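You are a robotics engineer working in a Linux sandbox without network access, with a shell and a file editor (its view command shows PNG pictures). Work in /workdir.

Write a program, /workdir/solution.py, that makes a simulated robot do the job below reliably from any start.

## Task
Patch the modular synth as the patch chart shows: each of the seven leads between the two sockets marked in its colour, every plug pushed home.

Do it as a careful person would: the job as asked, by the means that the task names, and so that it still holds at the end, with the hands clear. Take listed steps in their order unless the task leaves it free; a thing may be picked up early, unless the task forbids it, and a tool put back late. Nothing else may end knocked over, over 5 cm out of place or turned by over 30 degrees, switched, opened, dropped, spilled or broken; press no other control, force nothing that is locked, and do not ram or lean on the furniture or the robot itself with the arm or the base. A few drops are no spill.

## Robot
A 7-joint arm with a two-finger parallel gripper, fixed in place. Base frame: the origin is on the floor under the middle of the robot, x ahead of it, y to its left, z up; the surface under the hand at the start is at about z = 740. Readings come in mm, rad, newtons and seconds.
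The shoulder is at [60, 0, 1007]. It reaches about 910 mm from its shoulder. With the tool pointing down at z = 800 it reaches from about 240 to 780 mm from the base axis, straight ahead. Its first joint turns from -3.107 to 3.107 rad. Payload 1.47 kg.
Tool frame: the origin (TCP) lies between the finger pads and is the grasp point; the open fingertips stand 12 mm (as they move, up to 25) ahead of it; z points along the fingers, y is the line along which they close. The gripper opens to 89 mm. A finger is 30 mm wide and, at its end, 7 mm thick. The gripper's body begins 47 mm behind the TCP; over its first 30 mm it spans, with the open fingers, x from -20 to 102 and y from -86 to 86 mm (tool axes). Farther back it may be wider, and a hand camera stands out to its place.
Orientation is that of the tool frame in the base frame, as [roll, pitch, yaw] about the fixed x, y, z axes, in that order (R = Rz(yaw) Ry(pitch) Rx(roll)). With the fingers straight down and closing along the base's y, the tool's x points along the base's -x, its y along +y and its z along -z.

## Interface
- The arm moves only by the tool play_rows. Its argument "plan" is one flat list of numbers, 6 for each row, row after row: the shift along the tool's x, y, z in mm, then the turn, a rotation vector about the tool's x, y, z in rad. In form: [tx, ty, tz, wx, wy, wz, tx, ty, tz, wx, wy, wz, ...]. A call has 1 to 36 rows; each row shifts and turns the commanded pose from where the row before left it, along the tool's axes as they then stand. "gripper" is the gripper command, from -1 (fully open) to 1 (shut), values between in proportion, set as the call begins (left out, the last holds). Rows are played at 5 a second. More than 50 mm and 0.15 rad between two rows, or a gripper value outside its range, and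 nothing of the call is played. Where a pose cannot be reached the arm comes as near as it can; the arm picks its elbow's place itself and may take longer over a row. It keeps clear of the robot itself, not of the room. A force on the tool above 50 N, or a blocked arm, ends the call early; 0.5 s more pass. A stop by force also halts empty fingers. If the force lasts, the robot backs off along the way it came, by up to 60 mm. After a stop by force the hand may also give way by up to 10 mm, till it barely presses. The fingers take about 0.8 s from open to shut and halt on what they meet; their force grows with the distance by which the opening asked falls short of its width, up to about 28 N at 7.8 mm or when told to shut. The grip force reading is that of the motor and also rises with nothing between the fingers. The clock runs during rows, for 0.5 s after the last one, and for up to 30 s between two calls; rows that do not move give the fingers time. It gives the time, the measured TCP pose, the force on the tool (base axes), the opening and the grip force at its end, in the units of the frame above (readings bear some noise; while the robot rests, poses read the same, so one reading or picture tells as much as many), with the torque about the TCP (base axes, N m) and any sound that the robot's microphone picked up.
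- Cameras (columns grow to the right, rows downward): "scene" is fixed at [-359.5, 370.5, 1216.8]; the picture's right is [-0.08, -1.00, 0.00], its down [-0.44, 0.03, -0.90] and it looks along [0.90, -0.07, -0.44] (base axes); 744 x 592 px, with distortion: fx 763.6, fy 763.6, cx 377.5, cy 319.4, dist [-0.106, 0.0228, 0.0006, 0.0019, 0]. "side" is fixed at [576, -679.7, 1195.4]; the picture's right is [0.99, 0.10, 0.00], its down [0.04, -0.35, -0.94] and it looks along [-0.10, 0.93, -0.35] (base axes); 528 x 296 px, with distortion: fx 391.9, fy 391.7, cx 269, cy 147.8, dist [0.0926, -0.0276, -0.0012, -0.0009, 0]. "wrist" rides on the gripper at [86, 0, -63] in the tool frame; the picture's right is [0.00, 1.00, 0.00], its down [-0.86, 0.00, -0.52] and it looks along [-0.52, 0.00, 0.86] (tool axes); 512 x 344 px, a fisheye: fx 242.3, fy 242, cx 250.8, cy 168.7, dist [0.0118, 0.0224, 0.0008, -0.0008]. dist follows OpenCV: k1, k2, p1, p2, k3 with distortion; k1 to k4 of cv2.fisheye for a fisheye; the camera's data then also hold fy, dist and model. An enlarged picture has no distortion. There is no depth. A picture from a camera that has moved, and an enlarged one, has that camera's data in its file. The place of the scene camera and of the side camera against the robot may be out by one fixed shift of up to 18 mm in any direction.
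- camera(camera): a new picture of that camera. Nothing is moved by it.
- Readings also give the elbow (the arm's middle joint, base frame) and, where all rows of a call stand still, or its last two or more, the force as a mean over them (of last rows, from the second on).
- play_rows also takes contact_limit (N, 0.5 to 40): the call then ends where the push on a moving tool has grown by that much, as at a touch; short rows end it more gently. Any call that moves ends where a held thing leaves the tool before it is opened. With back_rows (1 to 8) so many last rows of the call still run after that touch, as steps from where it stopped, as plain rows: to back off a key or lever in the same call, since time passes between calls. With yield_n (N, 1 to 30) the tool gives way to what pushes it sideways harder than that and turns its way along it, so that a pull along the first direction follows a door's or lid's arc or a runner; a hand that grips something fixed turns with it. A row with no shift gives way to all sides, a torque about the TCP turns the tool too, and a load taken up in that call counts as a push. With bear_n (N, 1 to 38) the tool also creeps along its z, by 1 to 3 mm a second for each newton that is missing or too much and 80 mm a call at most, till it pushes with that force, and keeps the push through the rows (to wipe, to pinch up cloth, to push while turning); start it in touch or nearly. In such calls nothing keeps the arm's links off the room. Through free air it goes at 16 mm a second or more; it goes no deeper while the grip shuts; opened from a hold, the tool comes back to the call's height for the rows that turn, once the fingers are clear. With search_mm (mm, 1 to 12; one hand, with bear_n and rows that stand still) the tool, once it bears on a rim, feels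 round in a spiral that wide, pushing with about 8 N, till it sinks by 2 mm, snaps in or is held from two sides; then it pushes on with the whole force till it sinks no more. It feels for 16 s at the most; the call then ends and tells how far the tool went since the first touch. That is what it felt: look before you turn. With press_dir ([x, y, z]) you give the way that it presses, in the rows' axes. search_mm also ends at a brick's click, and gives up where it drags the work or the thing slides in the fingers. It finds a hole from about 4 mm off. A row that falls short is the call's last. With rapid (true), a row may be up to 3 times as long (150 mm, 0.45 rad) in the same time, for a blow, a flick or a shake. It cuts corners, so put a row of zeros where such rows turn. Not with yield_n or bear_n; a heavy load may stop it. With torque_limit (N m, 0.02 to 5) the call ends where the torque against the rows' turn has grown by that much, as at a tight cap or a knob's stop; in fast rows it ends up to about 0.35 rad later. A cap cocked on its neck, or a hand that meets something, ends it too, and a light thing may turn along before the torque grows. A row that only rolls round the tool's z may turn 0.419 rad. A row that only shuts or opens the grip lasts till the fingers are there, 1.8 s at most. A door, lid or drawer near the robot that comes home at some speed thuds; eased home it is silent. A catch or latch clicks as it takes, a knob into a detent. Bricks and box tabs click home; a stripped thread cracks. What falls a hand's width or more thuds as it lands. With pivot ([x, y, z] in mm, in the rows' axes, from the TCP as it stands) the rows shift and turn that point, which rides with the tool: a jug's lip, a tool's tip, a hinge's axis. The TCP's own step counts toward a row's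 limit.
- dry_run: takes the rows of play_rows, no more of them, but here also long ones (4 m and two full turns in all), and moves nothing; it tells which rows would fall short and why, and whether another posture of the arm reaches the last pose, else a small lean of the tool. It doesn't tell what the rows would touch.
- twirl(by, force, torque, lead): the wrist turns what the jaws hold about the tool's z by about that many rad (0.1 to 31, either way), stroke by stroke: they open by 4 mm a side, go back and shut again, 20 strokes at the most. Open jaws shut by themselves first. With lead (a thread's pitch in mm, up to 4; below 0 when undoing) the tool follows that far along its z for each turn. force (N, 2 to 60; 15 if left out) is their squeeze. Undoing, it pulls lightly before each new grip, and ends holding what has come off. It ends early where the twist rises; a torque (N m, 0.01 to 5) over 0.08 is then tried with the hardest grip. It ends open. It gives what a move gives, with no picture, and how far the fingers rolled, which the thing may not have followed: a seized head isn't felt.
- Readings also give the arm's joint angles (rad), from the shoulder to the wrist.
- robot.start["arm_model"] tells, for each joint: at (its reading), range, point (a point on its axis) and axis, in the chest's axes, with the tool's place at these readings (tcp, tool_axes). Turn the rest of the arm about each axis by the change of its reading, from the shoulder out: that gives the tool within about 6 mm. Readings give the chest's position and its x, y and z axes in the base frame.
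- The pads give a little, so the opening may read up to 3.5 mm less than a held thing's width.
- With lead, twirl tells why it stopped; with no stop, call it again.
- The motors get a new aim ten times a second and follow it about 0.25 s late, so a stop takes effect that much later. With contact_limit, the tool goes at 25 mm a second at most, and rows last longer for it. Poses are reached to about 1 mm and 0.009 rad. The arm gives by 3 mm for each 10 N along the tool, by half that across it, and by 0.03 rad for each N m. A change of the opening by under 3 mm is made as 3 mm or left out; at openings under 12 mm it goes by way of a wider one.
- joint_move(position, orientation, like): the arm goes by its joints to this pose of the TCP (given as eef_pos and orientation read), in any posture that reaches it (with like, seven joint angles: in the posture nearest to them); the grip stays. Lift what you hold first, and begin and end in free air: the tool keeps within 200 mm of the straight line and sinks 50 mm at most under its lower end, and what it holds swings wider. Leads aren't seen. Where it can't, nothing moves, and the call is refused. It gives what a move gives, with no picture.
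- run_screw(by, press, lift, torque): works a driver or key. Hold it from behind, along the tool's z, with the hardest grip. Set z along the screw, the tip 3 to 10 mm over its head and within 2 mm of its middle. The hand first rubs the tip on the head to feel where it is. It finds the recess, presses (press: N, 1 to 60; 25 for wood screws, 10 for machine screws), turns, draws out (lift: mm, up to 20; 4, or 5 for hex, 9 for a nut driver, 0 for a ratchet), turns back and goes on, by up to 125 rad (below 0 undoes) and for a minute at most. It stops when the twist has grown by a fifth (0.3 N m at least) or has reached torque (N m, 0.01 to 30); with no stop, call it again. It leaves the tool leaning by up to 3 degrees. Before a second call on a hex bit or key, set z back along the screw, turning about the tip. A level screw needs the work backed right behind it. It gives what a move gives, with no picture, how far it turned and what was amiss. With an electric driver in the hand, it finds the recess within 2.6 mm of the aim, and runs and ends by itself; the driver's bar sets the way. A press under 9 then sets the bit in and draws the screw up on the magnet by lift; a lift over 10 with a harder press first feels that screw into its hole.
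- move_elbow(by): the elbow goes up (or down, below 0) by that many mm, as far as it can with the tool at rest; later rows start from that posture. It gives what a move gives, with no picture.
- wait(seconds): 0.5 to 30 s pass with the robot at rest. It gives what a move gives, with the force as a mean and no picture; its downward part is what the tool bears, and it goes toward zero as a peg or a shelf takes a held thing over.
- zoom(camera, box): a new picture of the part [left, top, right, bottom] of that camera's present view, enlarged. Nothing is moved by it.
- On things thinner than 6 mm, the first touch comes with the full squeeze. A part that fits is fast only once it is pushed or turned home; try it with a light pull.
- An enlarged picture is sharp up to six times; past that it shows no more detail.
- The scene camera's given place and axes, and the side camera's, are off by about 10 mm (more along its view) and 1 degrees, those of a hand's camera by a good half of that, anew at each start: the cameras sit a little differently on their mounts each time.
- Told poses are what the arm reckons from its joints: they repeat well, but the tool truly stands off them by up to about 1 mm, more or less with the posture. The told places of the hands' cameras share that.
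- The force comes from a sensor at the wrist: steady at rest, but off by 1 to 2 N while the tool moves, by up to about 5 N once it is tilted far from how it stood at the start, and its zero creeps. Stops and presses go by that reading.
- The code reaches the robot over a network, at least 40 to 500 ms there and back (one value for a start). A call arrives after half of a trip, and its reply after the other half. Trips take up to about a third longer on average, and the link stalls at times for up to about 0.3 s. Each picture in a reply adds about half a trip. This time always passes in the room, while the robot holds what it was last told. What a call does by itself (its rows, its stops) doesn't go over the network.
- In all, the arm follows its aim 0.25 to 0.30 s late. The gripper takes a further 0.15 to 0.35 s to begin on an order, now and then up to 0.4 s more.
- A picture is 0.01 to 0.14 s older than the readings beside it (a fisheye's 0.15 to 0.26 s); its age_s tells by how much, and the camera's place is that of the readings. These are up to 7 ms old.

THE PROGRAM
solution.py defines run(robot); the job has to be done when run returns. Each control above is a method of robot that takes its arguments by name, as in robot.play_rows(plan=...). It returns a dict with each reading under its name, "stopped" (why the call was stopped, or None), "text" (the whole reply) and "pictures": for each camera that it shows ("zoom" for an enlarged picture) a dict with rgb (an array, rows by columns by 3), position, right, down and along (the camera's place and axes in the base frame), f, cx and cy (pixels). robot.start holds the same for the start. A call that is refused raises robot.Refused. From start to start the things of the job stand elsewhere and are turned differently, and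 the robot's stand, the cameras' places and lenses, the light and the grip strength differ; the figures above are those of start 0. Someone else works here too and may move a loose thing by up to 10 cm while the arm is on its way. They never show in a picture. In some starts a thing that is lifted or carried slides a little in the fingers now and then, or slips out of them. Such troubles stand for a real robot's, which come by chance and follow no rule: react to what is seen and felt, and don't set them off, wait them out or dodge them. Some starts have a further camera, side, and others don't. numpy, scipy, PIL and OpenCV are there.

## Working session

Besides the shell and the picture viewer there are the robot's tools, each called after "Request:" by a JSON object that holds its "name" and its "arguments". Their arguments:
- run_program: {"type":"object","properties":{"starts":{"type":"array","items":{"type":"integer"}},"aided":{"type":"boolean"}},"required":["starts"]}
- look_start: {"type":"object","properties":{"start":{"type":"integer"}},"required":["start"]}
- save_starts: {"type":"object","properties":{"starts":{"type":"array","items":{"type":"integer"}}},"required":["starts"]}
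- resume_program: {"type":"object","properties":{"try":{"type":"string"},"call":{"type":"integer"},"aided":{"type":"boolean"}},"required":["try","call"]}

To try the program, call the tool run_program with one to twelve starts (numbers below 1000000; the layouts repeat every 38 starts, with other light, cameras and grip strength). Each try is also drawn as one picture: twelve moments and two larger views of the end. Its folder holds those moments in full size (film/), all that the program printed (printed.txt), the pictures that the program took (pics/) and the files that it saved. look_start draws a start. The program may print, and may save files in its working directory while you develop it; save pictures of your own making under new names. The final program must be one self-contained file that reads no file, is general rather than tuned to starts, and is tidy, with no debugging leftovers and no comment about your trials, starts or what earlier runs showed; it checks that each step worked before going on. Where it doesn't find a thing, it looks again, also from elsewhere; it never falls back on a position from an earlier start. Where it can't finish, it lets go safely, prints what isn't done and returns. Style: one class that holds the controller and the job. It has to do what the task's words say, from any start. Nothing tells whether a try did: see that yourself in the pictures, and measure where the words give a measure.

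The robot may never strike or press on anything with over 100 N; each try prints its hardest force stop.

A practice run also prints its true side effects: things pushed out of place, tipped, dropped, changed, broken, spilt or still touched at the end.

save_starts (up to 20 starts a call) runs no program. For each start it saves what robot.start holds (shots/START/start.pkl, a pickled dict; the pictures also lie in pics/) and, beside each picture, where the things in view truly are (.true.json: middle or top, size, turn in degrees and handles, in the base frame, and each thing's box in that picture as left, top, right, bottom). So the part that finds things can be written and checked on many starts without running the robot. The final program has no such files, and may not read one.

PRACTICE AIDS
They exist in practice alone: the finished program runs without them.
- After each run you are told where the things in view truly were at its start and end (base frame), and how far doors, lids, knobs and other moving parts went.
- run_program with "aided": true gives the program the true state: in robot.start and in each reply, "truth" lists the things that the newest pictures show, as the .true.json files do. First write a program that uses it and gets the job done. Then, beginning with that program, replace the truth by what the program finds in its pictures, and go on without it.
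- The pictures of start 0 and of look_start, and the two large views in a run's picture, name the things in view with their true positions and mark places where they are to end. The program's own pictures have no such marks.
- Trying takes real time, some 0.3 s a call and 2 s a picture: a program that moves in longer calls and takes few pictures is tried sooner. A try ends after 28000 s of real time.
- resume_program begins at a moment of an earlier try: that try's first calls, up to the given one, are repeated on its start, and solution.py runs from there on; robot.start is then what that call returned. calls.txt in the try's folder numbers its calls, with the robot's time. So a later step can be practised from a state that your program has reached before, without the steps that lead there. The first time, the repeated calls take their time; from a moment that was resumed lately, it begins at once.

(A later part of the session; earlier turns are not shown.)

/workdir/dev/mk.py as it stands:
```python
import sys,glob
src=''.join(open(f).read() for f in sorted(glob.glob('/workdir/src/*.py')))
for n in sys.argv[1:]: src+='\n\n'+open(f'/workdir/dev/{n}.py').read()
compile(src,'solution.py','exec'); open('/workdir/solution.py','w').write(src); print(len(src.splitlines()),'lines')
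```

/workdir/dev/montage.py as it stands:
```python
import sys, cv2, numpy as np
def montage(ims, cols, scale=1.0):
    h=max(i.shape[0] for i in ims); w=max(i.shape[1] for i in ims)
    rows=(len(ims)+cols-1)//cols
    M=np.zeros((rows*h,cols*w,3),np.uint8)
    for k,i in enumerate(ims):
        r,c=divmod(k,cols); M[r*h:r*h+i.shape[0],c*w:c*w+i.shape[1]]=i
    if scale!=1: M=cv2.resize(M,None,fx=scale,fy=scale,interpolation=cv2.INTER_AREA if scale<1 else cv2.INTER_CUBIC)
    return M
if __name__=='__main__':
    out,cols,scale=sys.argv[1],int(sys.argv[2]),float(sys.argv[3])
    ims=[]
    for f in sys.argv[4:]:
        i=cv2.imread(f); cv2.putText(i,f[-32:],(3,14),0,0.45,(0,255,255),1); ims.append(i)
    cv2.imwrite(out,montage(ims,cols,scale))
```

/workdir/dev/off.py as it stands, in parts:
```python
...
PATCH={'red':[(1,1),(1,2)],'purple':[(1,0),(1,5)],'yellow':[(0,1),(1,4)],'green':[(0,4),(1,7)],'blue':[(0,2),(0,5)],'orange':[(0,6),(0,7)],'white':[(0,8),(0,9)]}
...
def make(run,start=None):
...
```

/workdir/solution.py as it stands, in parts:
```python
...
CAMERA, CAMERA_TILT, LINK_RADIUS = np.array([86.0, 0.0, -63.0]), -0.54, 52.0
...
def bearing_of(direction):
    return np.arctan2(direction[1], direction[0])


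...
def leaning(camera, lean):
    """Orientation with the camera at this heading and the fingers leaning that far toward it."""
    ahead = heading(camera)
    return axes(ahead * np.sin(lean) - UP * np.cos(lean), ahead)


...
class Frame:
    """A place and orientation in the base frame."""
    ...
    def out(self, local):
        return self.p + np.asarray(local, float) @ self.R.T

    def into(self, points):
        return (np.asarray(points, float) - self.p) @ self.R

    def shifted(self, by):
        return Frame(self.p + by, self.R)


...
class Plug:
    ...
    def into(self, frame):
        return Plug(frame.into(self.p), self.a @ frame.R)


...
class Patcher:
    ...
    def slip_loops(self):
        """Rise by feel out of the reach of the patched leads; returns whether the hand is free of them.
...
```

```bash
cd /workdir; d=$(ls -d runs/06*_start170 | tail -1); sed -n '/BOTH down/,$p' $d/log.txt | cut -c1-190 | head -50; python3 dev/montage.py /tmp/m134.png 4 0.8 $d/b_*.jpg
```

```text
BOTH down eye [-40.   -61.15  59.39] F [0.8 0.6 0.3]
> bring orange
> slip_loops
   [678 t=935.6] play_rows 3 {'contact_limit': 4} p=[239.6, 260.5, 933.6] F=[0.8, 0.2, 0.1] w=10.8 q=[0.9, -0.3, 0.0, 2.4, 0.1, 1.3, 0.2]   
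< slip_loops True
   [679] zoom {'camera': 'side', 'box': [186, 67, 294, 175]}
BOTH lifted eye [-39.95 -60.66 179.89] F [0.8 0.2 0.1]
> check_held [2.00,1.00,0.12]
   [680] zoom {'camera': 'wrist', 'box': [216, 199, 293, 253]}
< fit_rims [Plug([223.26 246.2  908.79],[-0.73 -0.68 -0.1 ]),1.29]
< check_held True held Plug([-13.39   0.3   29.11],[-0.93  0.    0.35])
> entry Plug([-13.39   0.3   29.11],[-0.93  0.    0.35]) [0,7] 0.00
< entry [0.85,1.10,[ 0.6 -0.   0.   2.3 -0.2  1.2 -0.4]..[-0.1  0.5 -0.   2.8 -1.2 -1.3 -0.1]]
   [681 t=937.8] play_rows 1  p=[264.2, 265.0, 917.5] F=[0.9, 0.2, -0.2] w=10.8 q=[0.9, -0.2, -0.0, 2.4, 0.0, 1.2, 0.1]   
   [682 t=939.2] joint_move 0  p=[380.1, 166.4, 901.1] F=[0.8, 0.3, 0.5] w=10.8 q=[0.7, -0.0, -0.2, 2.2, -0.2, 1.3, -0.4]   
   [683 t=941.0] joint_move 0  p=[384.2, 175.7, 892.7] F=[0.6, -0.1, 0.1] w=10.8 q=[0.5, -0.4, 0.1, 2.8, -0.6, 0.5, -0.3]   
   [684 t=942.9] joint_move 0  p=[387.3, 181.1, 887.3] F=[0.1, -0.6, -0.7] w=10.8 q=[0.1, -0.3, -0.1, 3.0, -1.0, -0.4, -0.2]   
   [685 t=944.5] joint_move 0  p=[391.9, 190.0, 879.5] F=[-0.7, -2.0, -2.1] w=10.8 q=[-0.1, 0.5, -0.0, 2.8, -1.2, -1.3, -0.1]   
   [686 t=946.1] play_rows 4  p=[419.4, 244.7, 851.6] F=[-0.3, -1.9, -1.6] w=10.8 q=[-0.0, 0.6, 0.1, 2.7, -1.0, -1.2, -0.2]   
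< bring [[0,7],1.10]
> set_in orange [0,7] 1.10
> check_held [1.50,0.70,0.08]
   [687] zoom {'camera': 'wrist', 'box': [216, 199, 293, 253]}
< fit_rims [Plug([428.94 264.75 830.17],[-0.  0. -1.]),1.77]
< check_held True held Plug([-11.9    0.01  27.95],[-0.93 -0.    0.36])
   [688 t=947.4] play_rows 3  p=[419.2, 242.1, 840.7] F=[-0.5, -1.9, -1.8] w=10.8 q=[-0.0, 0.6, 0.1, 2.7, -1.0, -1.3, -0.2]   
> find_socket [0,7]
   [689] zoom {'camera': 'wrist', 'box': [210, 215, 296, 275]}
< find_socket [427.83 263.17 793.58]
> check_held [1.00,0.70,0.08]
   [690] zoom {'camera': 'wrist', 'box': [215, 199, 293, 253]}
< fit_rims [Plug([428.64 262.24 819.18],[ 0. -0. -1.]),1.62]
< check_held True held Plug([-11.86   0.25  28.04],[-0.93  0.    0.36])
   [691 t=948.8] play_rows 3  p=[418.3, 243.5, 831.3] F=[-0.6, -1.9, -1.5] w=10.8 q=[-0.0, 0.7, 0.1, 2.7, -1.0, -1.3, -0.2]   
   [692 t=950.0] play_rows 3  p=[418.1, 243.5, 831.3] F=[-0.5, -1.9, -1.6] w=10.8 q=[-0.0, 0.7, 0.1, 2.7, -1.0, -1.3, -0.2]   
   [693 t=951.2] play_rows 3  p=[419.2, 242.2, 832.2] F=[-0.7, -1.9, -1.4] w=10.8 q=[-0.0, 0.7, 0.1, 2.7, -1.0, -1.3, -0.2]   
   [694 t=953.2] play_rows 8 {'contact_limit': 3.0} p=[418.6, 243.2, 826.8] F=[-0.7, -1.8, -1.8] w=10.8 q=[-0.0, 0.7, 0.1, 2.7, -1.0, -1.3, -0.2]  stopped in row 7: the force on the tool cha
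   [695 t=956.0] play_rows 10 {'contact_limit': 8} p=[418.6, 243.0, 821.9] F=[-0.1, -1.7, -1.7] w=10.8 q=[-0.0, 0.7, 0.1, 2.7, -1.0, -1.3, -0.3]  stopped in row 10: the force on the tool cha
> check_held [0.70,0.70,0.05]
   [696] zoom {'camera': 'wrist', 'box': [216, 198, 294, 253]}
< fit_rims [Plug([427.79 262.81 800.36],[-0.01 -0.   -1.  ]),1.72]
< check_held True held Plug([-11.86   0.17  27.71],[-0.94  0.    0.35])
< set_in [427.83 263.17 793.58]
> push_home [0,7] [427.83 263.17 793.58] 1.10
> take_by_neck [427.83 263.17 793.58] 1.10 26.00
   [697 t=957.7] play_rows 3 {'gripper': 0.42} p=[418.6, 243.1, 822.1] F=[-0.5, -1.6, -1.4] w=25.6 q=[-0.0, 0.7, 0.1, 2.7, -1.0, -1.3, -0.3]   
   [698 t=958.9] play_rows 3  p=[424.3, 251.8, 846.9] F=[-0.8, -2.2, -1.5] w=25.6 q=[-0.0, 0.7, 0.1, 2.6, -1.0, -1.4, -0.3]   
   [699 t=960.0] play_rows 3  p=[423.1, 252.0, 845.6] F=[-0.8, -2.0, -1.7] w=25.6 q=[-0.0, 0.7, 0.1, 2.6, -1.0, -1.4, -0.3]   
   [700 t=961.2] play_rows 3  p=[423.1, 252.8, 846.8] F=[-0.8, -2.1, -1.9] w=25.6 q=[-0.0, 0.7, 0.1, 2.6, -1.0, -1.4, -0.3]   
   [701 t=962.8] play_rows 2 {'gripper': 1.0} p=[423.1, 252.9, 846.8] F=[-0.7, -1.9, -1.9] w=6.4 q=[-0.0, 0.7, 0.1, 2.6, -1.0, -1.4, -0.3]   
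```

View /tmp/m134.png

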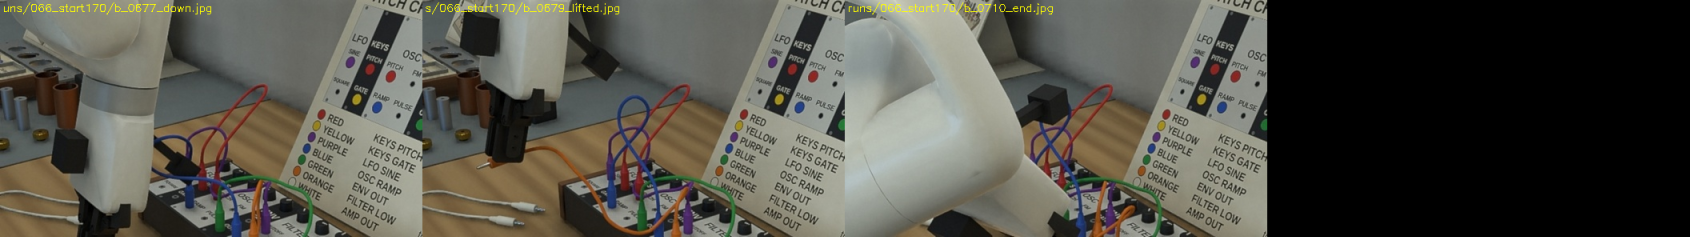

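```bash
cd /workdir; cat > dev/t67.py <<'E'
import sys; sys.path.insert(0,'/workdir/dev')
from off import *
j=make('060_start170',170); s=j.room.synth
j.room.plugs=tuple(k for c in ('red','purple','yellow','green','blue') for k in PATCH[c])+((0,6),)
R=leaning(bearing_of(s.R[:,1]),np.radians(-15))
for stops in ([0],[1,0,0],[1,0,1,0,1,0]):
    j.tool=Frame(s.out([-40,-60,56])-R@j.eye.p,R); it=iter(stops)
    def shift(by,**k):
        stop=next(it) if k else 0
        j.tool=j.tool.shifted(by*(0.5 if stop else 1)); print('  ',k,stop,s.into(j.tool.out(CAMERA))); return stop
    j.shift=shift
    print(j.slip_loops())
E
python3 dev/t67.py; python3 dev/mk.py; awk 'length>120' solution.py | wc -l; python3 -m pyflakes solution.py 2>&1 | head; cp solution.py dev/final_067.py; rm -rf dev/src_067; cp -r src dev/src_067
```

```text
   {'contact_limit': 4} 0 [-40.2  -60.95 175.53]
True
   {'contact_limit': 4} 1 [-40.2  -60.95 115.53]
   {} 0 [-40.2  -60.95  60.53]
   {'contact_limit': 4} 0 [ -40.2  -130.95   60.53]
   {'contact_limit': 6} 0 [ -40.2  -130.95  130.53]
True
   {'contact_limit': 4} 1 [-40.2  -60.95 115.53]
   {} 0 [-40.2  -60.95  60.53]
   {'contact_limit': 4} 0 [ -40.2  -130.95   60.53]
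   {'contact_limit': 6} 1 [ -40.2  -130.95   95.53]
   {} 0 [ -40.2  -130.95   60.53]
   {'contact_limit': 6} 0 [ -40.2  -200.95   60.53]
True
2306 lines
0
python3.13: No module named pyflakes
```

Request:
{"name": "run_program", "arguments": {"starts": [208,186,153,155,157,159,161,163,165,167,169,175]}}

```text
start 208: the program ran to its end; ended at 1504 s after 995 calls; force stops 0; side effects: none; picture: runs/067_start208/film.png
truly, at the start (base frame, mm): red patch lead middle [147.0, 609.0, 742.0]; red patch plug middle [194.0, 522.0, 745.0], turned -136.0 degrees; red patch plug middle [227.0, 551.0, 745.0], turned -136.0 degrees; yellow patch lead middle [466.0, 94.0, 742.0]; yellow patch plug middle [388.0, 156.0, 745.0], turned -138.0 degrees; yellow patch plug middle [422.0, 183.0, 745.0], turned -138.0 degrees; purple patch lead middle [753.0, 141.0, 742.0]; purple patch plug middle [658.0, 173.0, 745.0], turned -119.0 degrees; purple patch plug middle [681.0, 211.0, 745.0], turned -118.0 degrees; blue patch lead middle [169.0, 372.0, 743.0]; blue patch plug middle [208.0, 285.0, 745.0], turned -145.0 degrees; blue patch plug middle [246.0, 308.0, 745.0], turned -145.0 degrees; green patch lead middle [292.0, 682.0, 742.0]; green patch plug middle [381.0, 637.0, 745.0], turned -101.0 degrees; green patch plug middle [391.0, 680.0, 745.0], turned -101.0 degrees; orange patch lead middle [654.0, 138.0, 742.0]
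truly, at the end (base frame, mm): red patch lead middle [344.0, 470.0, 880.0]; red patch plug middle [315.0, 444.0, 803.0], turned -135.0 degrees; red patch plug middle [339.0, 418.0, 803.0], turned -113.0 degrees; yellow patch lead middle [353.0, 410.0, 891.0]; yellow patch plug middle [386.0, 367.0, 803.0], turned 26.0 degrees; yellow patch plug middle [286.0, 417.0, 803.0], turned 22.0 degrees; purple patch lead middle [372.0, 431.0, 868.0]; purple patch plug middle [410.0, 341.0, 803.0], turned 40.0 degrees; purple patch plug middle [291.0, 469.0, 803.0], turned 22.0 degrees; blue patch lead middle [355.0, 375.0, 892.0]; blue patch plug middle [310.0, 391.0, 803.0], turned -149.0 degrees; blue patch plug middle [382.0, 314.0, 803.0], turned -108.0 degrees; green patch lead middle [424.0, 335.0, 891.0]; green patch plug middle [358.0, 340.0, 803.0], turned -164.0 degrees; green patch plug middle [458.0, 290.0, 803.0], turned -87.0 degrees; orange patch lead middle [414.0, 311.0, 884.0]
purple lead: the purple plug did not find its socket
All seven leads are patched.

start 186: the program ran to its end; ended at 1419 s after 1018 calls; force stops 0; side effects: none; picture: runs/067_start186/film.png
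truly, at the start (base frame, mm): red patch lead middle [279.0, 594.0, 744.0]; red patch plug middle [319.0, 501.0, 745.0], turned -143.0 degrees; red patch plug middle [353.0, 531.0, 746.0], turned -57.0 degrees; yellow patch lead middle [612.0, 128.0, 742.0]; yellow patch plug middle [512.0, 136.0, 745.0], turned -105.0 degrees; yellow patch plug middle [525.0, 178.0, 745.0], turned -124.0 degrees; purple patch lead middle [821.0, 145.0, 742.0]; purple patch plug middle [726.0, 176.0, 745.0], turned -118.0 degrees; purple patch plug middle [749.0, 214.0, 745.0], turned -117.0 degrees; blue patch lead middle [244.0, 394.0, 742.0]; blue patch plug middle [266.0, 297.0, 745.0], turned -154.0 degrees; blue patch plug middle [306.0, 316.0, 745.0], turned -153.0 degrees; green patch lead middle [341.0, 627.0, 744.0]; green patch plug middle [426.0, 576.0, 745.0], turned -110.0 degrees; green patch plug middle [441.0, 617.0, 745.0], turned -110.0 degrees; orange patch lead middle [757.0, 7.0, 742.0]
truly, at the end (base frame, mm): red patch lead middle [478.0, 452.0, 874.0]; red patch plug middle [443.0, 425.0, 803.0], turned 170.0 degrees; red patch plug middle [466.0, 398.0, 803.0], turned -122.0 degrees; yellow patch lead middle [466.0, 374.0, 835.0]; yellow patch plug middle [510.0, 344.0, 803.0], turned 51.0 degrees; yellow patch plug middle [413.0, 400.0, 803.0], turned -101.0 degrees; purple patch lead middle [493.0, 401.0, 884.0]; purple patch plug middle [533.0, 317.0, 803.0], turned 70.0 degrees; purple patch plug middle [421.0, 452.0, 803.0], turned 33.0 degrees; blue patch lead middle [488.0, 351.0, 891.0]; blue patch plug middle [436.0, 373.0, 803.0], turned 179.0 degrees; blue patch plug middle [503.0, 292.0, 803.0], turned -111.0 degrees; green patch lead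 middle [546.0, 306.0, 892.0]; green patch plug middle [480.0, 319.0, 803.0], turned -167.0 degrees; green patch plug middle [578.0, 264.0, 803.0], turned -109.0 degrees; orange patch lead middle [562.0, 287.0, 879.0]
red lead: the fingers did not close on the red plug's barrel
All seven leads are patched.

start 153: the program ran to its end; ended at 2517 s after 1924 calls; force stops 0; side effects: none; picture: runs/067_start153/film.png
truly, at the start (base frame, mm): red patch lead middle [328.0, 577.0, 744.0]; red patch plug middle [381.0, 492.0, 745.0], turned -138.0 degrees; red patch plug middle [408.0, 523.0, 745.0], turned -50.0 degrees; yellow patch lead middle [671.0, -27.0, 742.0]; yellow patch plug middle [603.0, 46.0, 745.0], turned -148.0 degrees; yellow patch plug middle [641.0, 68.0, 745.0], turned -147.0 degrees; purple patch lead middle [867.0, 93.0, 742.0]; purple patch plug middle [790.0, 156.0, 745.0], turned -140.0 degrees; purple patch plug middle [825.0, 183.0, 745.0], turned -139.0 degrees; blue patch lead middle [307.0, 375.0, 742.0]; blue patch plug middle [372.0, 300.0, 745.0], turned -124.0 degrees; blue patch plug middle [398.0, 335.0, 745.0], turned -124.0 degrees; green patch lead middle [374.0, 606.0, 744.0]; green patch plug middle [451.0, 551.0, 745.0], turned -109.0 degrees; green patch plug middle [476.0, 585.0, 745.0], turned -131.0 degrees; orange patch lead middle [794.0, 31.0, 742.0]
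truly, at the end (base frame, mm): red patch lead middle [539.0, 438.0, 892.0]; red patch plug middle [508.0, 428.0, 803.0], turned -159.0 degrees; red patch plug middle [532.0, 403.0, 803.0], turned -136.0 degrees; yellow patch lead middle [557.0, 399.0, 882.0]; yellow patch plug middle [581.0, 353.0, 803.0], turned 48.0 degrees; yellow patch plug middle [480.0, 400.0, 803.0], turned 14.0 degrees; purple patch lead middle [560.0, 405.0, 885.0]; purple patch plug middle [606.0, 328.0, 803.0], turned 74.0 degrees; purple patch plug middle [483.0, 453.0, 803.0], turned 42.0 degrees; blue patch lead middle [559.0, 359.0, 890.0]; blue patch plug middle [505.0, 375.0, 803.0], turned -178.0 degrees; blue patch plug middle [578.0, 301.0, 803.0], turned -107.0 degrees; green patch lead middle [615.0, 342.0, 867.0]; green patch plug middle [554.0, 326.0, 803.0], turned 14.0 degrees; green patch plug middle [655.0, 278.0, 803.0], turned -41.0 degrees; orange patch lead middle [642.0, 297.0, 880.0]
green lead: the fingers did not close on the green plug's barrel
white lead: the plug slipped out of the fingers
white lead: the white lead cannot be reached
white lead: the white lead cannot be reached
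white lead: the white lead cannot be reached
white lead: the white lead cannot be reached
white lead: the white lead cannot be reached
white lead: the white lead cannot be reached
white lead: the white lead cannot be reached
white lead: the white lead cannot be reached
white lead: the white lead cannot be reached
white lead: the white lead cannot be reached
white lead: the white lead cannot be reached
white lead: the white lead cannot be reached
white lead: the white lead cannot be reached
Not done: white

start 155: the program ran to its end; ended at 1205 s after 885 calls; force stops 0; side effects: none; picture: runs/067_start155/film.png
truly, at the start (base frame, mm): red patch lead middle [507.0, 228.0, 742.0]; red patch plug middle [491.0, 130.0, 745.0], turned -173.0 degrees; red patch plug middle [535.0, 133.0, 745.0], turned -174.0 degrees; yellow patch lead middle [338.0, -301.0, 742.0]; yellow patch plug middle [343.0, -201.0, 745.0], turned 167.0 degrees; yellow patch plug middle [386.0, -213.0, 745.0], turned 167.0 degrees; purple patch lead middle [527.0, -519.0, 742.0]; purple patch plug middle [523.0, -419.0, 745.0], turned 172.0 degrees; purple patch plug middle [566.0, -427.0, 745.0], turned 173.0 degrees; blue patch lead middle [298.0, 48.0, 745.0]; blue patch plug middle [315.0, -50.0, 745.0], turned -152.0 degrees; blue patch plug middle [355.0, -30.0, 745.0], turned 120.0 degrees; green patch lead middle [603.0, 218.0, 742.0]; green patch plug middle [566.0, 126.0, 745.0], turned 174.0 degrees; green patch plug middle [609.0, 119.0, 745.0], turned 174.0 degrees; orange patch lead middle [443.0, -506.0, 742.0]
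truly, at the end (base frame, mm): red patch lead middle [541.0, -39.0, 891.0]; red patch plug middle [511.0, -25.0, 803.0], turned 158.0 degrees; red patch plug middle [512.0, -60.0, 803.0], turned -164.0 degrees; yellow patch lead middle [530.0, -82.0, 880.0]; yellow patch plug middle [514.0, -130.0, 803.0], turned 21.0 degrees; yellow patch plug middle [472.0, -26.0, 803.0], turned -36.0 degrees; purple patch lead middle [531.0, -82.0, 886.0]; purple patch plug middle [515.0, -165.0, 803.0], turned 2.0 degrees; purple patch plug middle [510.0, 10.0, 803.0], turned -31.0 degrees; blue patch lead middle [506.0, -104.0, 885.0]; blue patch plug middle [473.0, -61.0, 803.0], turned -146.0 degrees; blue patch plug middle [476.0, -166.0, 803.0], turned -156.0 degrees; green patch lead middle [527.0, -182.0, 887.0]; green patch plug middle [475.0, -131.0, 803.0], turned 145.0 degrees; green patch plug middle [517.0, -235.0, 803.0], turned -148.0 degrees; orange patch lead middle [519.0, -203.0, 880.0]
All seven leads are patched.

start 157: the program ran to its end; ended at 1589 s after 1172 calls; force stops 0; side effects: none; picture: runs/067_start157/film.png
truly, at the start (base frame, mm): red patch lead middle [517.0, 242.0, 742.0]; red patch plug middle [484.0, 148.0, 745.0], turned 177.0 degrees; red patch plug middle [528.0, 143.0, 745.0], turned 176.0 degrees; yellow patch lead middle [297.0, -313.0, 742.0]; yellow patch plug middle [313.0, -214.0, 745.0], turned 160.0 degrees; yellow patch plug middle [354.0, -231.0, 745.0], turned 161.0 degrees; purple patch lead middle [523.0, -513.0, 744.0]; purple patch plug middle [538.0, -415.0, 745.0], turned -111.0 degrees; purple patch plug middle [572.0, -429.0, 745.0], turned 163.0 degrees; blue patch lead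 middle [367.0, 52.0, 742.0]; blue patch plug middle [351.0, -33.0, 745.0], turned 167.0 degrees; blue patch plug middle [393.0, -46.0, 745.0], turned 160.0 degrees; green patch lead middle [592.0, 229.0, 742.0]; green patch plug middle [598.0, 130.0, 745.0], turned -161.0 degrees; green patch plug middle [640.0, 142.0, 745.0], turned -161.0 degrees; orange patch lead middle [478.0, -487.0, 743.0]
truly, at the end (base frame, mm): red patch lead middle [524.0, -40.0, 888.0]; red patch plug middle [489.0, -29.0, 803.0], turned 162.0 degrees; red patch plug middle [490.0, -64.0, 803.0], turned -150.0 degrees; yellow patch lead middle [510.0, -85.0, 877.0]; yellow patch plug middle [491.0, -134.0, 803.0], turned 12.0 degrees; yellow patch plug middle [450.0, -29.0, 803.0], turned -36.0 degrees; purple patch lead middle [516.0, -80.0, 882.0]; purple patch plug middle [491.0, -169.0, 803.0], turned 58.0 degrees; purple patch plug middle [489.0, 6.0, 803.0], turned -31.0 degrees; blue patch lead middle [419.0, -127.0, 834.0]; blue patch plug middle [451.0, -64.0, 803.0], turned -146.0 degrees; blue patch plug middle [452.0, -169.0, 803.0], turned -169.0 degrees; green patch lead middle [504.0, -184.0, 886.0]; green patch plug middle [452.0, -134.0, 803.0], turned 137.0 degrees; green patch plug middle [492.0, -239.0, 803.0], turned -141.0 degrees; orange patch lead middle [488.0, -206.0, 882.0]
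blue lead: the blue plug could not be taken
blue lead: the plug has turned in the fingers
orange lead: the fingers did not close on the orange plug's barrel
All seven leads are patched.

start 159: the program ran to its end; ended at 1478 s after 914 calls; force stops 0; side effects: none; picture: runs/067_start159/film.png
truly, at the start (base frame, mm): red patch lead middle [243.0, 594.0, 742.0]; red patch plug middle [291.0, 508.0, 745.0], turned -135.0 degrees; red patch plug middle [324.0, 537.0, 745.0], turned -136.0 degrees; yellow patch lead middle [464.0, 113.0, 742.0]; yellow patch plug middle [388.0, 177.0, 745.0], turned -140.0 degrees; yellow patch plug middle [423.0, 204.0, 745.0], turned -139.0 degrees; purple patch lead middle [800.0, 183.0, 742.0]; purple patch plug middle [703.0, 204.0, 745.0], turned -113.0 degrees; purple patch plug middle [722.0, 244.0, 745.0], turned -112.0 degrees; blue patch lead middle [188.0, 296.0, 742.0]; blue patch plug middle [280.0, 260.0, 745.0], turned -93.0 degrees; blue patch plug middle [287.0, 303.0, 745.0], turned -100.0 degrees; green patch lead middle [287.0, 666.0, 742.0]; green patch plug middle [375.0, 618.0, 745.0], turned -103.0 degrees; green patch plug middle [387.0, 660.0, 745.0], turned -103.0 degrees; orange patch lead middle [709.0, 52.0, 742.0]
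truly, at the end (base frame, mm): red patch lead middle [454.0, 461.0, 889.0]; red patch plug middle [424.0, 448.0, 803.0], turned -174.0 degrees; red patch plug middle [447.0, 421.0, 803.0], turned -115.0 degrees; yellow patch lead middle [467.0, 422.0, 885.0]; yellow patch plug middle [494.0, 369.0, 803.0], turned 49.0 degrees; yellow patch plug middle [395.0, 421.0, 803.0], turned 16.0 degrees; purple patch lead middle [473.0, 424.0, 885.0]; purple patch plug middle [517.0, 343.0, 803.0], turned 72.0 degrees; purple patch plug middle [400.0, 473.0, 803.0], turned 22.0 degrees; blue patch lead middle [472.0, 377.0, 890.0]; blue patch plug middle [418.0, 395.0, 803.0], turned 180.0 degrees; blue patch plug middle [488.0, 317.0, 803.0], turned -110.0 degrees; green patch lead middle [531.0, 335.0, 891.0]; green patch plug middle [465.0, 343.0, 803.0], turned -165.0 degrees; green patch plug middle [564.0, 291.0, 803.0], turned -96.0 degrees; orange patch lead middle [550.0, 316.0, 874.0]
All seven leads are patched.

start 161: the program ran to its end; ended at 1489 s after 899 calls; force stops 0; side effects: none; picture: runs/067_start161/film.png
truly, at the start (base frame, mm): red patch lead middle [464.0, 294.0, 744.0]; red patch plug middle [462.0, 195.0, 745.0], turned -44.0 degrees; red patch plug middle [505.0, 202.0, 745.0], turned 13.0 degrees; yellow patch lead middle [421.0, -251.0, 742.0]; yellow patch plug middle [347.0, -184.0, 745.0], turned -143.0 degrees; yellow patch plug middle [384.0, -158.0, 745.0], turned -135.0 degrees; purple patch lead middle [713.0, -409.0, 742.0]; purple patch plug middle [648.0, -332.0, 745.0], turned -150.0 degrees; purple patch plug middle [687.0, -312.0, 745.0], turned -149.0 degrees; blue patch lead middle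 [337.0, 193.0, 742.0]; blue patch plug middle [293.0, 104.0, 745.0], turned 168.0 degrees; blue patch plug middle [335.0, 94.0, 745.0], turned 167.0 degrees; green patch lead middle [580.0, 282.0, 742.0]; green patch plug middle [558.0, 184.0, 745.0], turned -176.0 degrees; green patch plug middle [602.0, 184.0, 745.0], turned -176.0 degrees; orange patch lead middle [461.0, -475.0, 742.0]
truly, at the end (base frame, mm): red patch lead middle [563.0, 24.0, 883.0]; red patch plug middle [525.0, 35.0, 803.0], turned 125.0 degrees; red patch plug middle [521.0, 0.0, 803.0], turned -166.0 degrees; yellow patch lead middle [512.0, -43.0, 858.0]; yellow patch plug middle [486.0, 39.0, 803.0], turned 14.0 degrees; yellow patch plug middle [513.0, -70.0, 803.0], turned 16.0 degrees; purple patch lead middle [545.0, -18.0, 882.0]; purple patch plug middle [509.0, -104.0, 803.0], turned 23.0 degrees; purple patch plug middle [529.0, 69.0, 803.0], turned -20.0 degrees; blue patch lead middle [504.0, -47.0, 890.0]; blue patch plug middle [482.0, 4.0, 803.0], turned -155.0 degrees; blue patch plug middle [471.0, -100.0, 803.0], turned -156.0 degrees; green patch lead middle [520.0, -123.0, 887.0]; green patch plug middle [475.0, -65.0, 803.0], turned 146.0 degrees; green patch plug middle [502.0, -174.0, 803.0], turned -150.0 degrees; orange patch lead middle [509.0, -143.0, 879.0]
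All seven leads are patched.

start 163: the program ran to its end; ended at 1429 s after 891 calls; force stops 0; side effects: none; picture: runs/067_start163/film.png
truly, at the start (base frame, mm): red patch lead middle [472.0, 241.0, 742.0]; red patch plug middle [432.0, 151.0, 745.0], turned 172.0 degrees; red patch plug middle [476.0, 142.0, 745.0], turned 172.0 degrees; yellow patch lead middle [314.0, -339.0, 742.0]; yellow patch plug middle [275.0, -247.0, 745.0], turned -167.0 degrees; yellow patch plug middle [319.0, -239.0, 745.0], turned -166.0 degrees; purple patch lead middle [525.0, -500.0, 742.0]; purple patch plug middle [493.0, -406.0, 745.0], turned -171.0 degrees; purple patch plug middle [536.0, -401.0, 745.0], turned -171.0 degrees; blue patch lead middle [269.0, 66.0, 742.0]; blue patch plug middle [307.0, -25.0, 745.0], turned -142.0 degrees; blue patch plug middle [343.0, 0.0, 745.0], turned -142.0 degrees; green patch lead middle [617.0, 206.0, 742.0]; green patch plug middle [545.0, 137.0, 745.0], turned 150.0 degrees; green patch plug middle [582.0, 113.0, 745.0], turned 150.0 degrees; orange patch lead middle [445.0, -499.0, 742.0]
truly, at the end (base frame, mm): red patch lead middle [483.0, -32.0, 890.0]; red patch plug middle [450.0, -17.0, 803.0], turned 154.0 degrees; red patch plug middle [453.0, -52.0, 803.0], turned -152.0 degrees; yellow patch lead middle [472.0, -73.0, 879.0]; yellow patch plug middle [458.0, -122.0, 803.0], turned 15.0 degrees; yellow patch plug middle [411.0, -20.0, 803.0], turned -34.0 degrees; purple patch lead middle [476.0, -69.0, 885.0]; purple patch plug middle [461.0, -156.0, 803.0], turned 9.0 degrees; purple patch plug middle [447.0, 18.0, 803.0], turned -28.0 degrees; blue patch lead middle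 [440.0, -99.0, 892.0]; blue patch plug middle [414.0, -55.0, 803.0], turned -148.0 degrees; blue patch plug middle [422.0, -160.0, 803.0], turned -136.0 degrees; green patch lead middle [480.0, -162.0, 882.0]; green patch plug middle [420.0, -125.0, 803.0], turned 148.0 degrees; green patch plug middle [467.0, -226.0, 803.0], turned -146.0 degrees; orange patch lead middle [474.0, -190.0, 865.0]
All seven leads are patched.

start 165: the program ran to its end; ended at 1456 s after 1026 calls; force stops 0; side effects: none; picture: runs/067_start165/film.png
truly, at the start (base frame, mm): red patch lead middle [173.0, 594.0, 742.0]; red patch plug middle [232.0, 515.0, 745.0], turned -127.0 degrees; red patch plug middle [261.0, 548.0, 745.0], turned -128.0 degrees; yellow patch lead middle [459.0, 15.0, 742.0]; yellow patch plug middle [386.0, 83.0, 745.0], turned -144.0 degrees; yellow patch plug middle [423.0, 108.0, 745.0], turned -143.0 degrees; purple patch lead middle [674.0, 114.0, 742.0]; purple patch plug middle [606.0, 186.0, 745.0], turned -147.0 degrees; purple patch plug middle [644.0, 209.0, 745.0], turned -146.0 degrees; blue patch lead middle [174.0, 432.0, 742.0]; blue patch plug middle [211.0, 365.0, 745.0], turned -143.0 degrees; blue patch plug middle [254.0, 374.0, 745.0], turned -170.0 degrees; green patch lead middle [219.0, 671.0, 742.0]; green patch plug middle [302.0, 617.0, 745.0], turned -107.0 degrees; green patch plug middle [317.0, 658.0, 745.0], turned -107.0 degrees; orange patch lead middle [505.0, 88.0, 742.0]
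truly, at the end (base frame, mm): red patch lead middle [385.0, 487.0, 858.0]; red patch plug middle [358.0, 449.0, 803.0], turned -173.0 degrees; red patch plug middle [382.0, 424.0, 803.0], turned -125.0 degrees; yellow patch lead middle [401.0, 427.0, 884.0]; yellow patch plug middle [430.0, 373.0, 803.0], turned 62.0 degrees; yellow patch plug middle [329.0, 422.0, 803.0], turned 19.0 degrees; purple patch lead middle [409.0, 429.0, 884.0]; purple patch plug middle [454.0, 348.0, 803.0], turned 76.0 degrees; purple patch plug middle [334.0, 474.0, 803.0], turned 16.0 degrees; blue patch lead middle [373.0, 362.0, 831.0]; blue patch plug middle [426.0, 321.0, 803.0], turned -106.0 degrees; blue patch plug middle [353.0, 397.0, 803.0], turned -106.0 degrees; green patch lead middle [469.0, 341.0, 891.0]; green patch plug middle [402.0, 346.0, 803.0], turned -164.0 degrees; green patch plug middle [503.0, 297.0, 803.0], turned -95.0 degrees; orange patch lead middle [475.0, 308.0, 893.0]
red lead: the red plug did not find its socket
All seven leads are patched.

start 167: the program ran to its end; ended at 1327 s after 893 calls; force stops 0; side effects: none; picture: runs/067_start167/film.png
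truly, at the start (base frame, mm): red patch lead middle [216.0, 568.0, 742.0]; red patch plug middle [253.0, 476.0, 745.0], turned -142.0 degrees; red patch plug middle [289.0, 501.0, 745.0], turned -142.0 degrees; yellow patch lead middle [554.0, 48.0, 742.0]; yellow patch plug middle [474.0, 107.0, 745.0], turned -137.0 degrees; yellow patch plug middle [506.0, 136.0, 745.0], turned -137.0 degrees; purple patch lead middle [721.0, 98.0, 742.0]; purple patch plug middle [646.0, 163.0, 745.0], turned -141.0 degrees; purple patch plug middle [675.0, 185.0, 745.0], turned -136.0 degrees; blue patch lead middle [115.0, 361.0, 742.0]; blue patch plug middle [167.0, 276.0, 745.0], turned -133.0 degrees; blue patch plug middle [199.0, 307.0, 745.0], turned -133.0 degrees; green patch lead middle [342.0, 697.0, 742.0]; green patch plug middle [390.0, 610.0, 745.0], turned -136.0 degrees; green patch plug middle [422.0, 639.0, 745.0], turned -136.0 degrees; orange patch lead middle [664.0, 57.0, 742.0]
truly, at the end (base frame, mm): red patch lead middle [397.0, 443.0, 881.0]; red patch plug middle [367.0, 417.0, 803.0], turned -173.0 degrees; red patch plug middle [392.0, 392.0, 803.0], turned -114.0 degrees; yellow patch lead middle [409.0, 379.0, 892.0]; yellow patch plug middle [441.0, 342.0, 803.0], turned 58.0 degrees; yellow patch plug middle [339.0, 390.0, 803.0], turned 17.0 degrees; purple patch lead middle [423.0, 400.0, 881.0]; purple patch plug middle [465.0, 317.0, 803.0], turned 77.0 degrees; purple patch plug middle [343.0, 442.0, 803.0], turned 5.0 degrees; blue patch lead middle [414.0, 357.0, 887.0]; blue patch plug middle [364.0, 365.0, 803.0], turned -148.0 degrees; blue patch plug middle [437.0, 290.0, 803.0], turned -104.0 degrees; green patch lead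 middle [481.0, 309.0, 891.0]; green patch plug middle [413.0, 315.0, 803.0], turned -163.0 degrees; green patch plug middle [514.0, 267.0, 803.0], turned -111.0 degrees; orange patch lead middle [497.0, 290.0, 880.0]
All seven leads are patched.

start 169: the program ran to its end; ended at 1272 s after 913 calls; force stops 0; side effects: none; picture: runs/067_start169/film.png
truly, at the start (base frame, mm): red patch lead middle [257.0, 604.0, 742.0]; red patch plug middle [291.0, 511.0, 745.0], turned -144.0 degrees; red patch plug middle [328.0, 535.0, 745.0], turned -145.0 degrees; yellow patch lead middle [517.0, 104.0, 742.0]; yellow patch plug middle [460.0, 186.0, 745.0], turned -156.0 degrees; yellow patch plug middle [501.0, 203.0, 745.0], turned -155.0 degrees; purple patch lead middle [815.0, 54.0, 742.0]; purple patch plug middle [740.0, 120.0, 745.0], turned -142.0 degrees; purple patch plug middle [776.0, 146.0, 745.0], turned -141.0 degrees; blue patch lead middle [180.0, 429.0, 742.0]; blue patch plug middle [215.0, 343.0, 745.0], turned -156.0 degrees; blue patch plug middle [256.0, 360.0, 745.0], turned -161.0 degrees; green patch lead middle [336.0, 667.0, 742.0]; green patch plug middle [394.0, 586.0, 745.0], turned -128.0 degrees; green patch plug middle [423.0, 619.0, 745.0], turned -128.0 degrees; orange patch lead middle [762.0, 21.0, 742.0]
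truly, at the end (base frame, mm): red patch lead middle [489.0, 404.0, 886.0]; red patch plug middle [445.0, 395.0, 803.0], turned -155.0 degrees; red patch plug middle [471.0, 372.0, 803.0], turned -132.0 degrees; yellow patch lead middle [493.0, 376.0, 883.0]; yellow patch plug middle [524.0, 326.0, 803.0], turned 52.0 degrees; yellow patch plug middle [419.0, 366.0, 803.0], turned 21.0 degrees; purple patch lead middle [499.0, 379.0, 884.0]; purple patch plug middle [550.0, 303.0, 803.0], turned 79.0 degrees; purple patch plug middle [419.0, 418.0, 803.0], turned 8.0 degrees; blue patch lead middle [497.0, 343.0, 883.0]; blue patch plug middle [446.0, 343.0, 803.0], turned -131.0 degrees; blue patch plug middle [525.0, 274.0, 803.0], turned -112.0 degrees; green patch lead middle [567.0, 296.0, 891.0]; green patch plug middle [498.0, 297.0, 803.0], turned -158.0 degrees; green patch plug middle [603.0, 257.0, 803.0], turned -107.0 degrees; orange patch lead middle [588.0, 279.0, 876.0]
All seven leads are patched.

start 175: the program ran to its end; ended at 1385 s after 855 calls; force stops 0; side effects: none; picture: runs/067_start175/film.png
truly, at the start (base frame, mm): red patch lead middle [507.0, 260.0, 742.0]; red patch plug middle [462.0, 171.0, 745.0], turned 169.0 degrees; red patch plug middle [505.0, 161.0, 745.0], turned 168.0 degrees; yellow patch lead middle [338.0, -254.0, 745.0]; yellow patch plug middle [305.0, -158.0, 745.0], turned 179.0 degrees; yellow patch plug middle [349.0, -159.0, 745.0], turned -177.0 degrees; purple patch lead middle [594.0, -443.0, 742.0]; purple patch plug middle [533.0, -364.0, 745.0], turned -153.0 degrees; purple patch plug middle [573.0, -346.0, 745.0], turned -152.0 degrees; blue patch lead middle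 [369.0, 134.0, 742.0]; blue patch plug middle [369.0, 64.0, 745.0], turned -32.0 degrees; blue patch plug middle [409.0, 47.0, 745.0], turned 154.0 degrees; green patch lead middle [649.0, 250.0, 742.0]; green patch plug middle [629.0, 152.0, 745.0], turned -176.0 degrees; green patch plug middle [673.0, 153.0, 745.0], turned -176.0 degrees; orange patch lead middle [422.0, -314.0, 742.0]
truly, at the end (base frame, mm): red patch lead middle [563.0, 34.0, 884.0]; red patch plug middle [525.0, 43.0, 803.0], turned 121.0 degrees; red patch plug middle [523.0, 8.0, 803.0], turned -161.0 degrees; yellow patch lead middle [539.0, 0.0, 882.0]; yellow patch plug middle [520.0, -62.0, 803.0], turned -28.0 degrees; yellow patch plug middle [486.0, 45.0, 803.0], turned -30.0 degrees; purple patch lead middle [547.0, -8.0, 883.0]; purple patch plug middle [519.0, -96.0, 803.0], turned 30.0 degrees; purple patch plug middle [526.0, 78.0, 803.0], turned -15.0 degrees; blue patch lead middle [474.0, -33.0, 823.0]; blue patch plug middle [480.0, -95.0, 803.0], turned -144.0 degrees; blue patch plug middle [484.0, 10.0, 803.0], turned -113.0 degrees; green patch lead middle [524.0, -117.0, 891.0]; green patch plug middle [481.0, -60.0, 803.0], turned 141.0 degrees; green patch plug middle [516.0, -167.0, 803.0], turned -155.0 degrees; orange patch lead middle [518.0, -138.0, 883.0]
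All seven leads are patched.
```

```bash
cd /workdir; cmp solution.py dev/final_067.py && echo same; python3 dev/verify.py /tmp/m135.png $(for s in 208 186 155 157 159 161 163 165 167 169 175; do echo 067_start$s; done) 2>&1 | cut -c1-330
```

```text
same
067_start155 ends moved [0.3 0.3] misfit 0.08 6
067_start157 ends moved [0.9 1. ] misfit 0.08 6
067_start159 ends moved [1. 1.] misfit 0.05 5
067_start175 ends moved [0.3 0.3] misfit 0.02 4
067_start208  redb1:+0.6/+0.0  redb2:-0.4/-0.1  purb0:-0.3  purb5:-0.8  yelf1:+0.7/+0.0  yelb4:-0.0  gref4:+0.0/+0.0/+0.0  greb7:?  bluf2:-0.0/-0.2  bluf5:-0.2/-0.4  oraf6:-0.3  oraf7:-0.1/+0.3/+0.1  whif8:+0.2  whif9:+0.9/+0.2
067_start186  redb1:-0.2  redb2:?  purb0:-0.4  purb5:-0.6  yelf1:+1.1/-0.1  yelb4:+0.5/+0.0  gref4:+0.1/-0.4/+0.0  greb7:+0.0/+0.1  bluf2:-0.4  bluf5:-0.1/-0.6  oraf6:-0.1/-0.2  oraf7:+0.1  whif8:+0.9/+0.0  whif9:+0.9/+0.1
067_start155  redb1:+0.2/+0.7  redb2:+0.1/-0.3  purb0:-0.3/+0.4  purb5:-0.1  yelf1:-0.0/+0.2  yelb4:-0.1/-0.0  gref4:+0.0/+0.0/+0.2  greb7:+0.2/+1.1  bluf2:-0.2/-0.0  bluf5:-0.2/-0.3  oraf6:-0.1/+0.0  oraf7:+0.3/-0.0  whif8:+0.2/+0.1  whif9:-0.0
067_start157  redb1:+0.1  redb2:+1.0  purb0:-0.3  purb5:-0.4/-0.0  yelf1:-0.0  yelb4:+0.5  gref4:+0.1  greb7:+0.1  bluf2:-0.2  bluf5:-0.0  oraf6:+0.0  oraf7:+0.4/+0.0  whif8:+0.7/-0.5  whif9:-0.4
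067_start159  redb1:+0.0  redb2:?  purb0:+0.0  purb5:-0.5  yelf1:-0.3/+0.5  yelb4:+0.1/+0.2  gref4:+0.0/+0.0/+0.1  greb7:?  bluf2:-0.5/-0.1  bluf5:-0.5/-0.2  oraf6:-0.2/+0.0  oraf7:+0.0  whif8:-0.2/+0.4  whif9:+0.1/-0.6
067_start161  redb1:+0.8/-0.5  redb2:+0.5  purb0:-2.1  purb5:?  yelf1:?  yelb4:+3.0  gref4:?  greb7:?  bluf2:-0.8  bluf5:?  oraf6:?  oraf7:?  whif8:?  whif9:?
067_start163  redb1:+0.0/+0.1  redb2:+0.3/-0.2/-0.2  purb0:-0.8/-0.5  purb5:-0.1  yelf1:-0.0  yelb4:+0.5  gref4:+0.3  greb7:+0.7/+0.8  bluf2:?  bluf5:?  oraf6:?  oraf7:+0.0  whif8:-0.8  whif9:-1.3/+0.9
067_start165  redb1:-0.4/+1.0  redb2:+0.4  purb0:-0.5  purb5:-0.3  yelf1:+0.4  yelb4:-0.0/+0.2  gref4:+0.0/+0.0  greb7:+0.2/+0.1/-0.2  bluf2:-0.3  bluf5:+0.0/+0.0  oraf6:-0.0/-0.0  oraf7:+0.0/+0.0  whif8:-0.3  whif9:-0.5/-0.3
067_start167  redb1:-0.1  redb2:+0.8  purb0:+0.7  purb5:-0.0  yelf1:-0.2  yelb4:-0.0/+0.7  gref4:+0.1  greb7:+0.0/+0.3/+0.0  bluf2:+0.1  bluf5:-0.1/-0.0  oraf6:-0.1  oraf7:+0.0  whif8:+0.2/-0.0  whif9:-0.8
067_start169  redb1:+0.1/+0.0/+0.0  redb2:?  purb0:-0.4/-0.6  purb5:-0.7/-0.6  yelf1:+0.1/+0.4  yelb4:+0.0/+0.1  gref4:+0.0/+0.0/+0.1  greb7:-0.0/+0.0  bluf2:-0.3/-0.2  bluf5:-0.3/-0.2/-0.3  oraf6:-0.3/-0.2  oraf7:+0.1/+0.0/+0.0  whif8:+0.2/-0.1  whif9:?
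067_start175  redb1:+0.4  redb2:+0.3  purb0:?  purb5:-0.4  yelf1:+0.9  yelb4:+0.1/+0.2  gref4:-0.1  greb7:-0.1/-0.1/-0.1  bluf2:+0.1  bluf5:-0.2  oraf6:-0.1  oraf7:-0.1/+0.0/+0.1  whif8:?  whif9:+0.9
```

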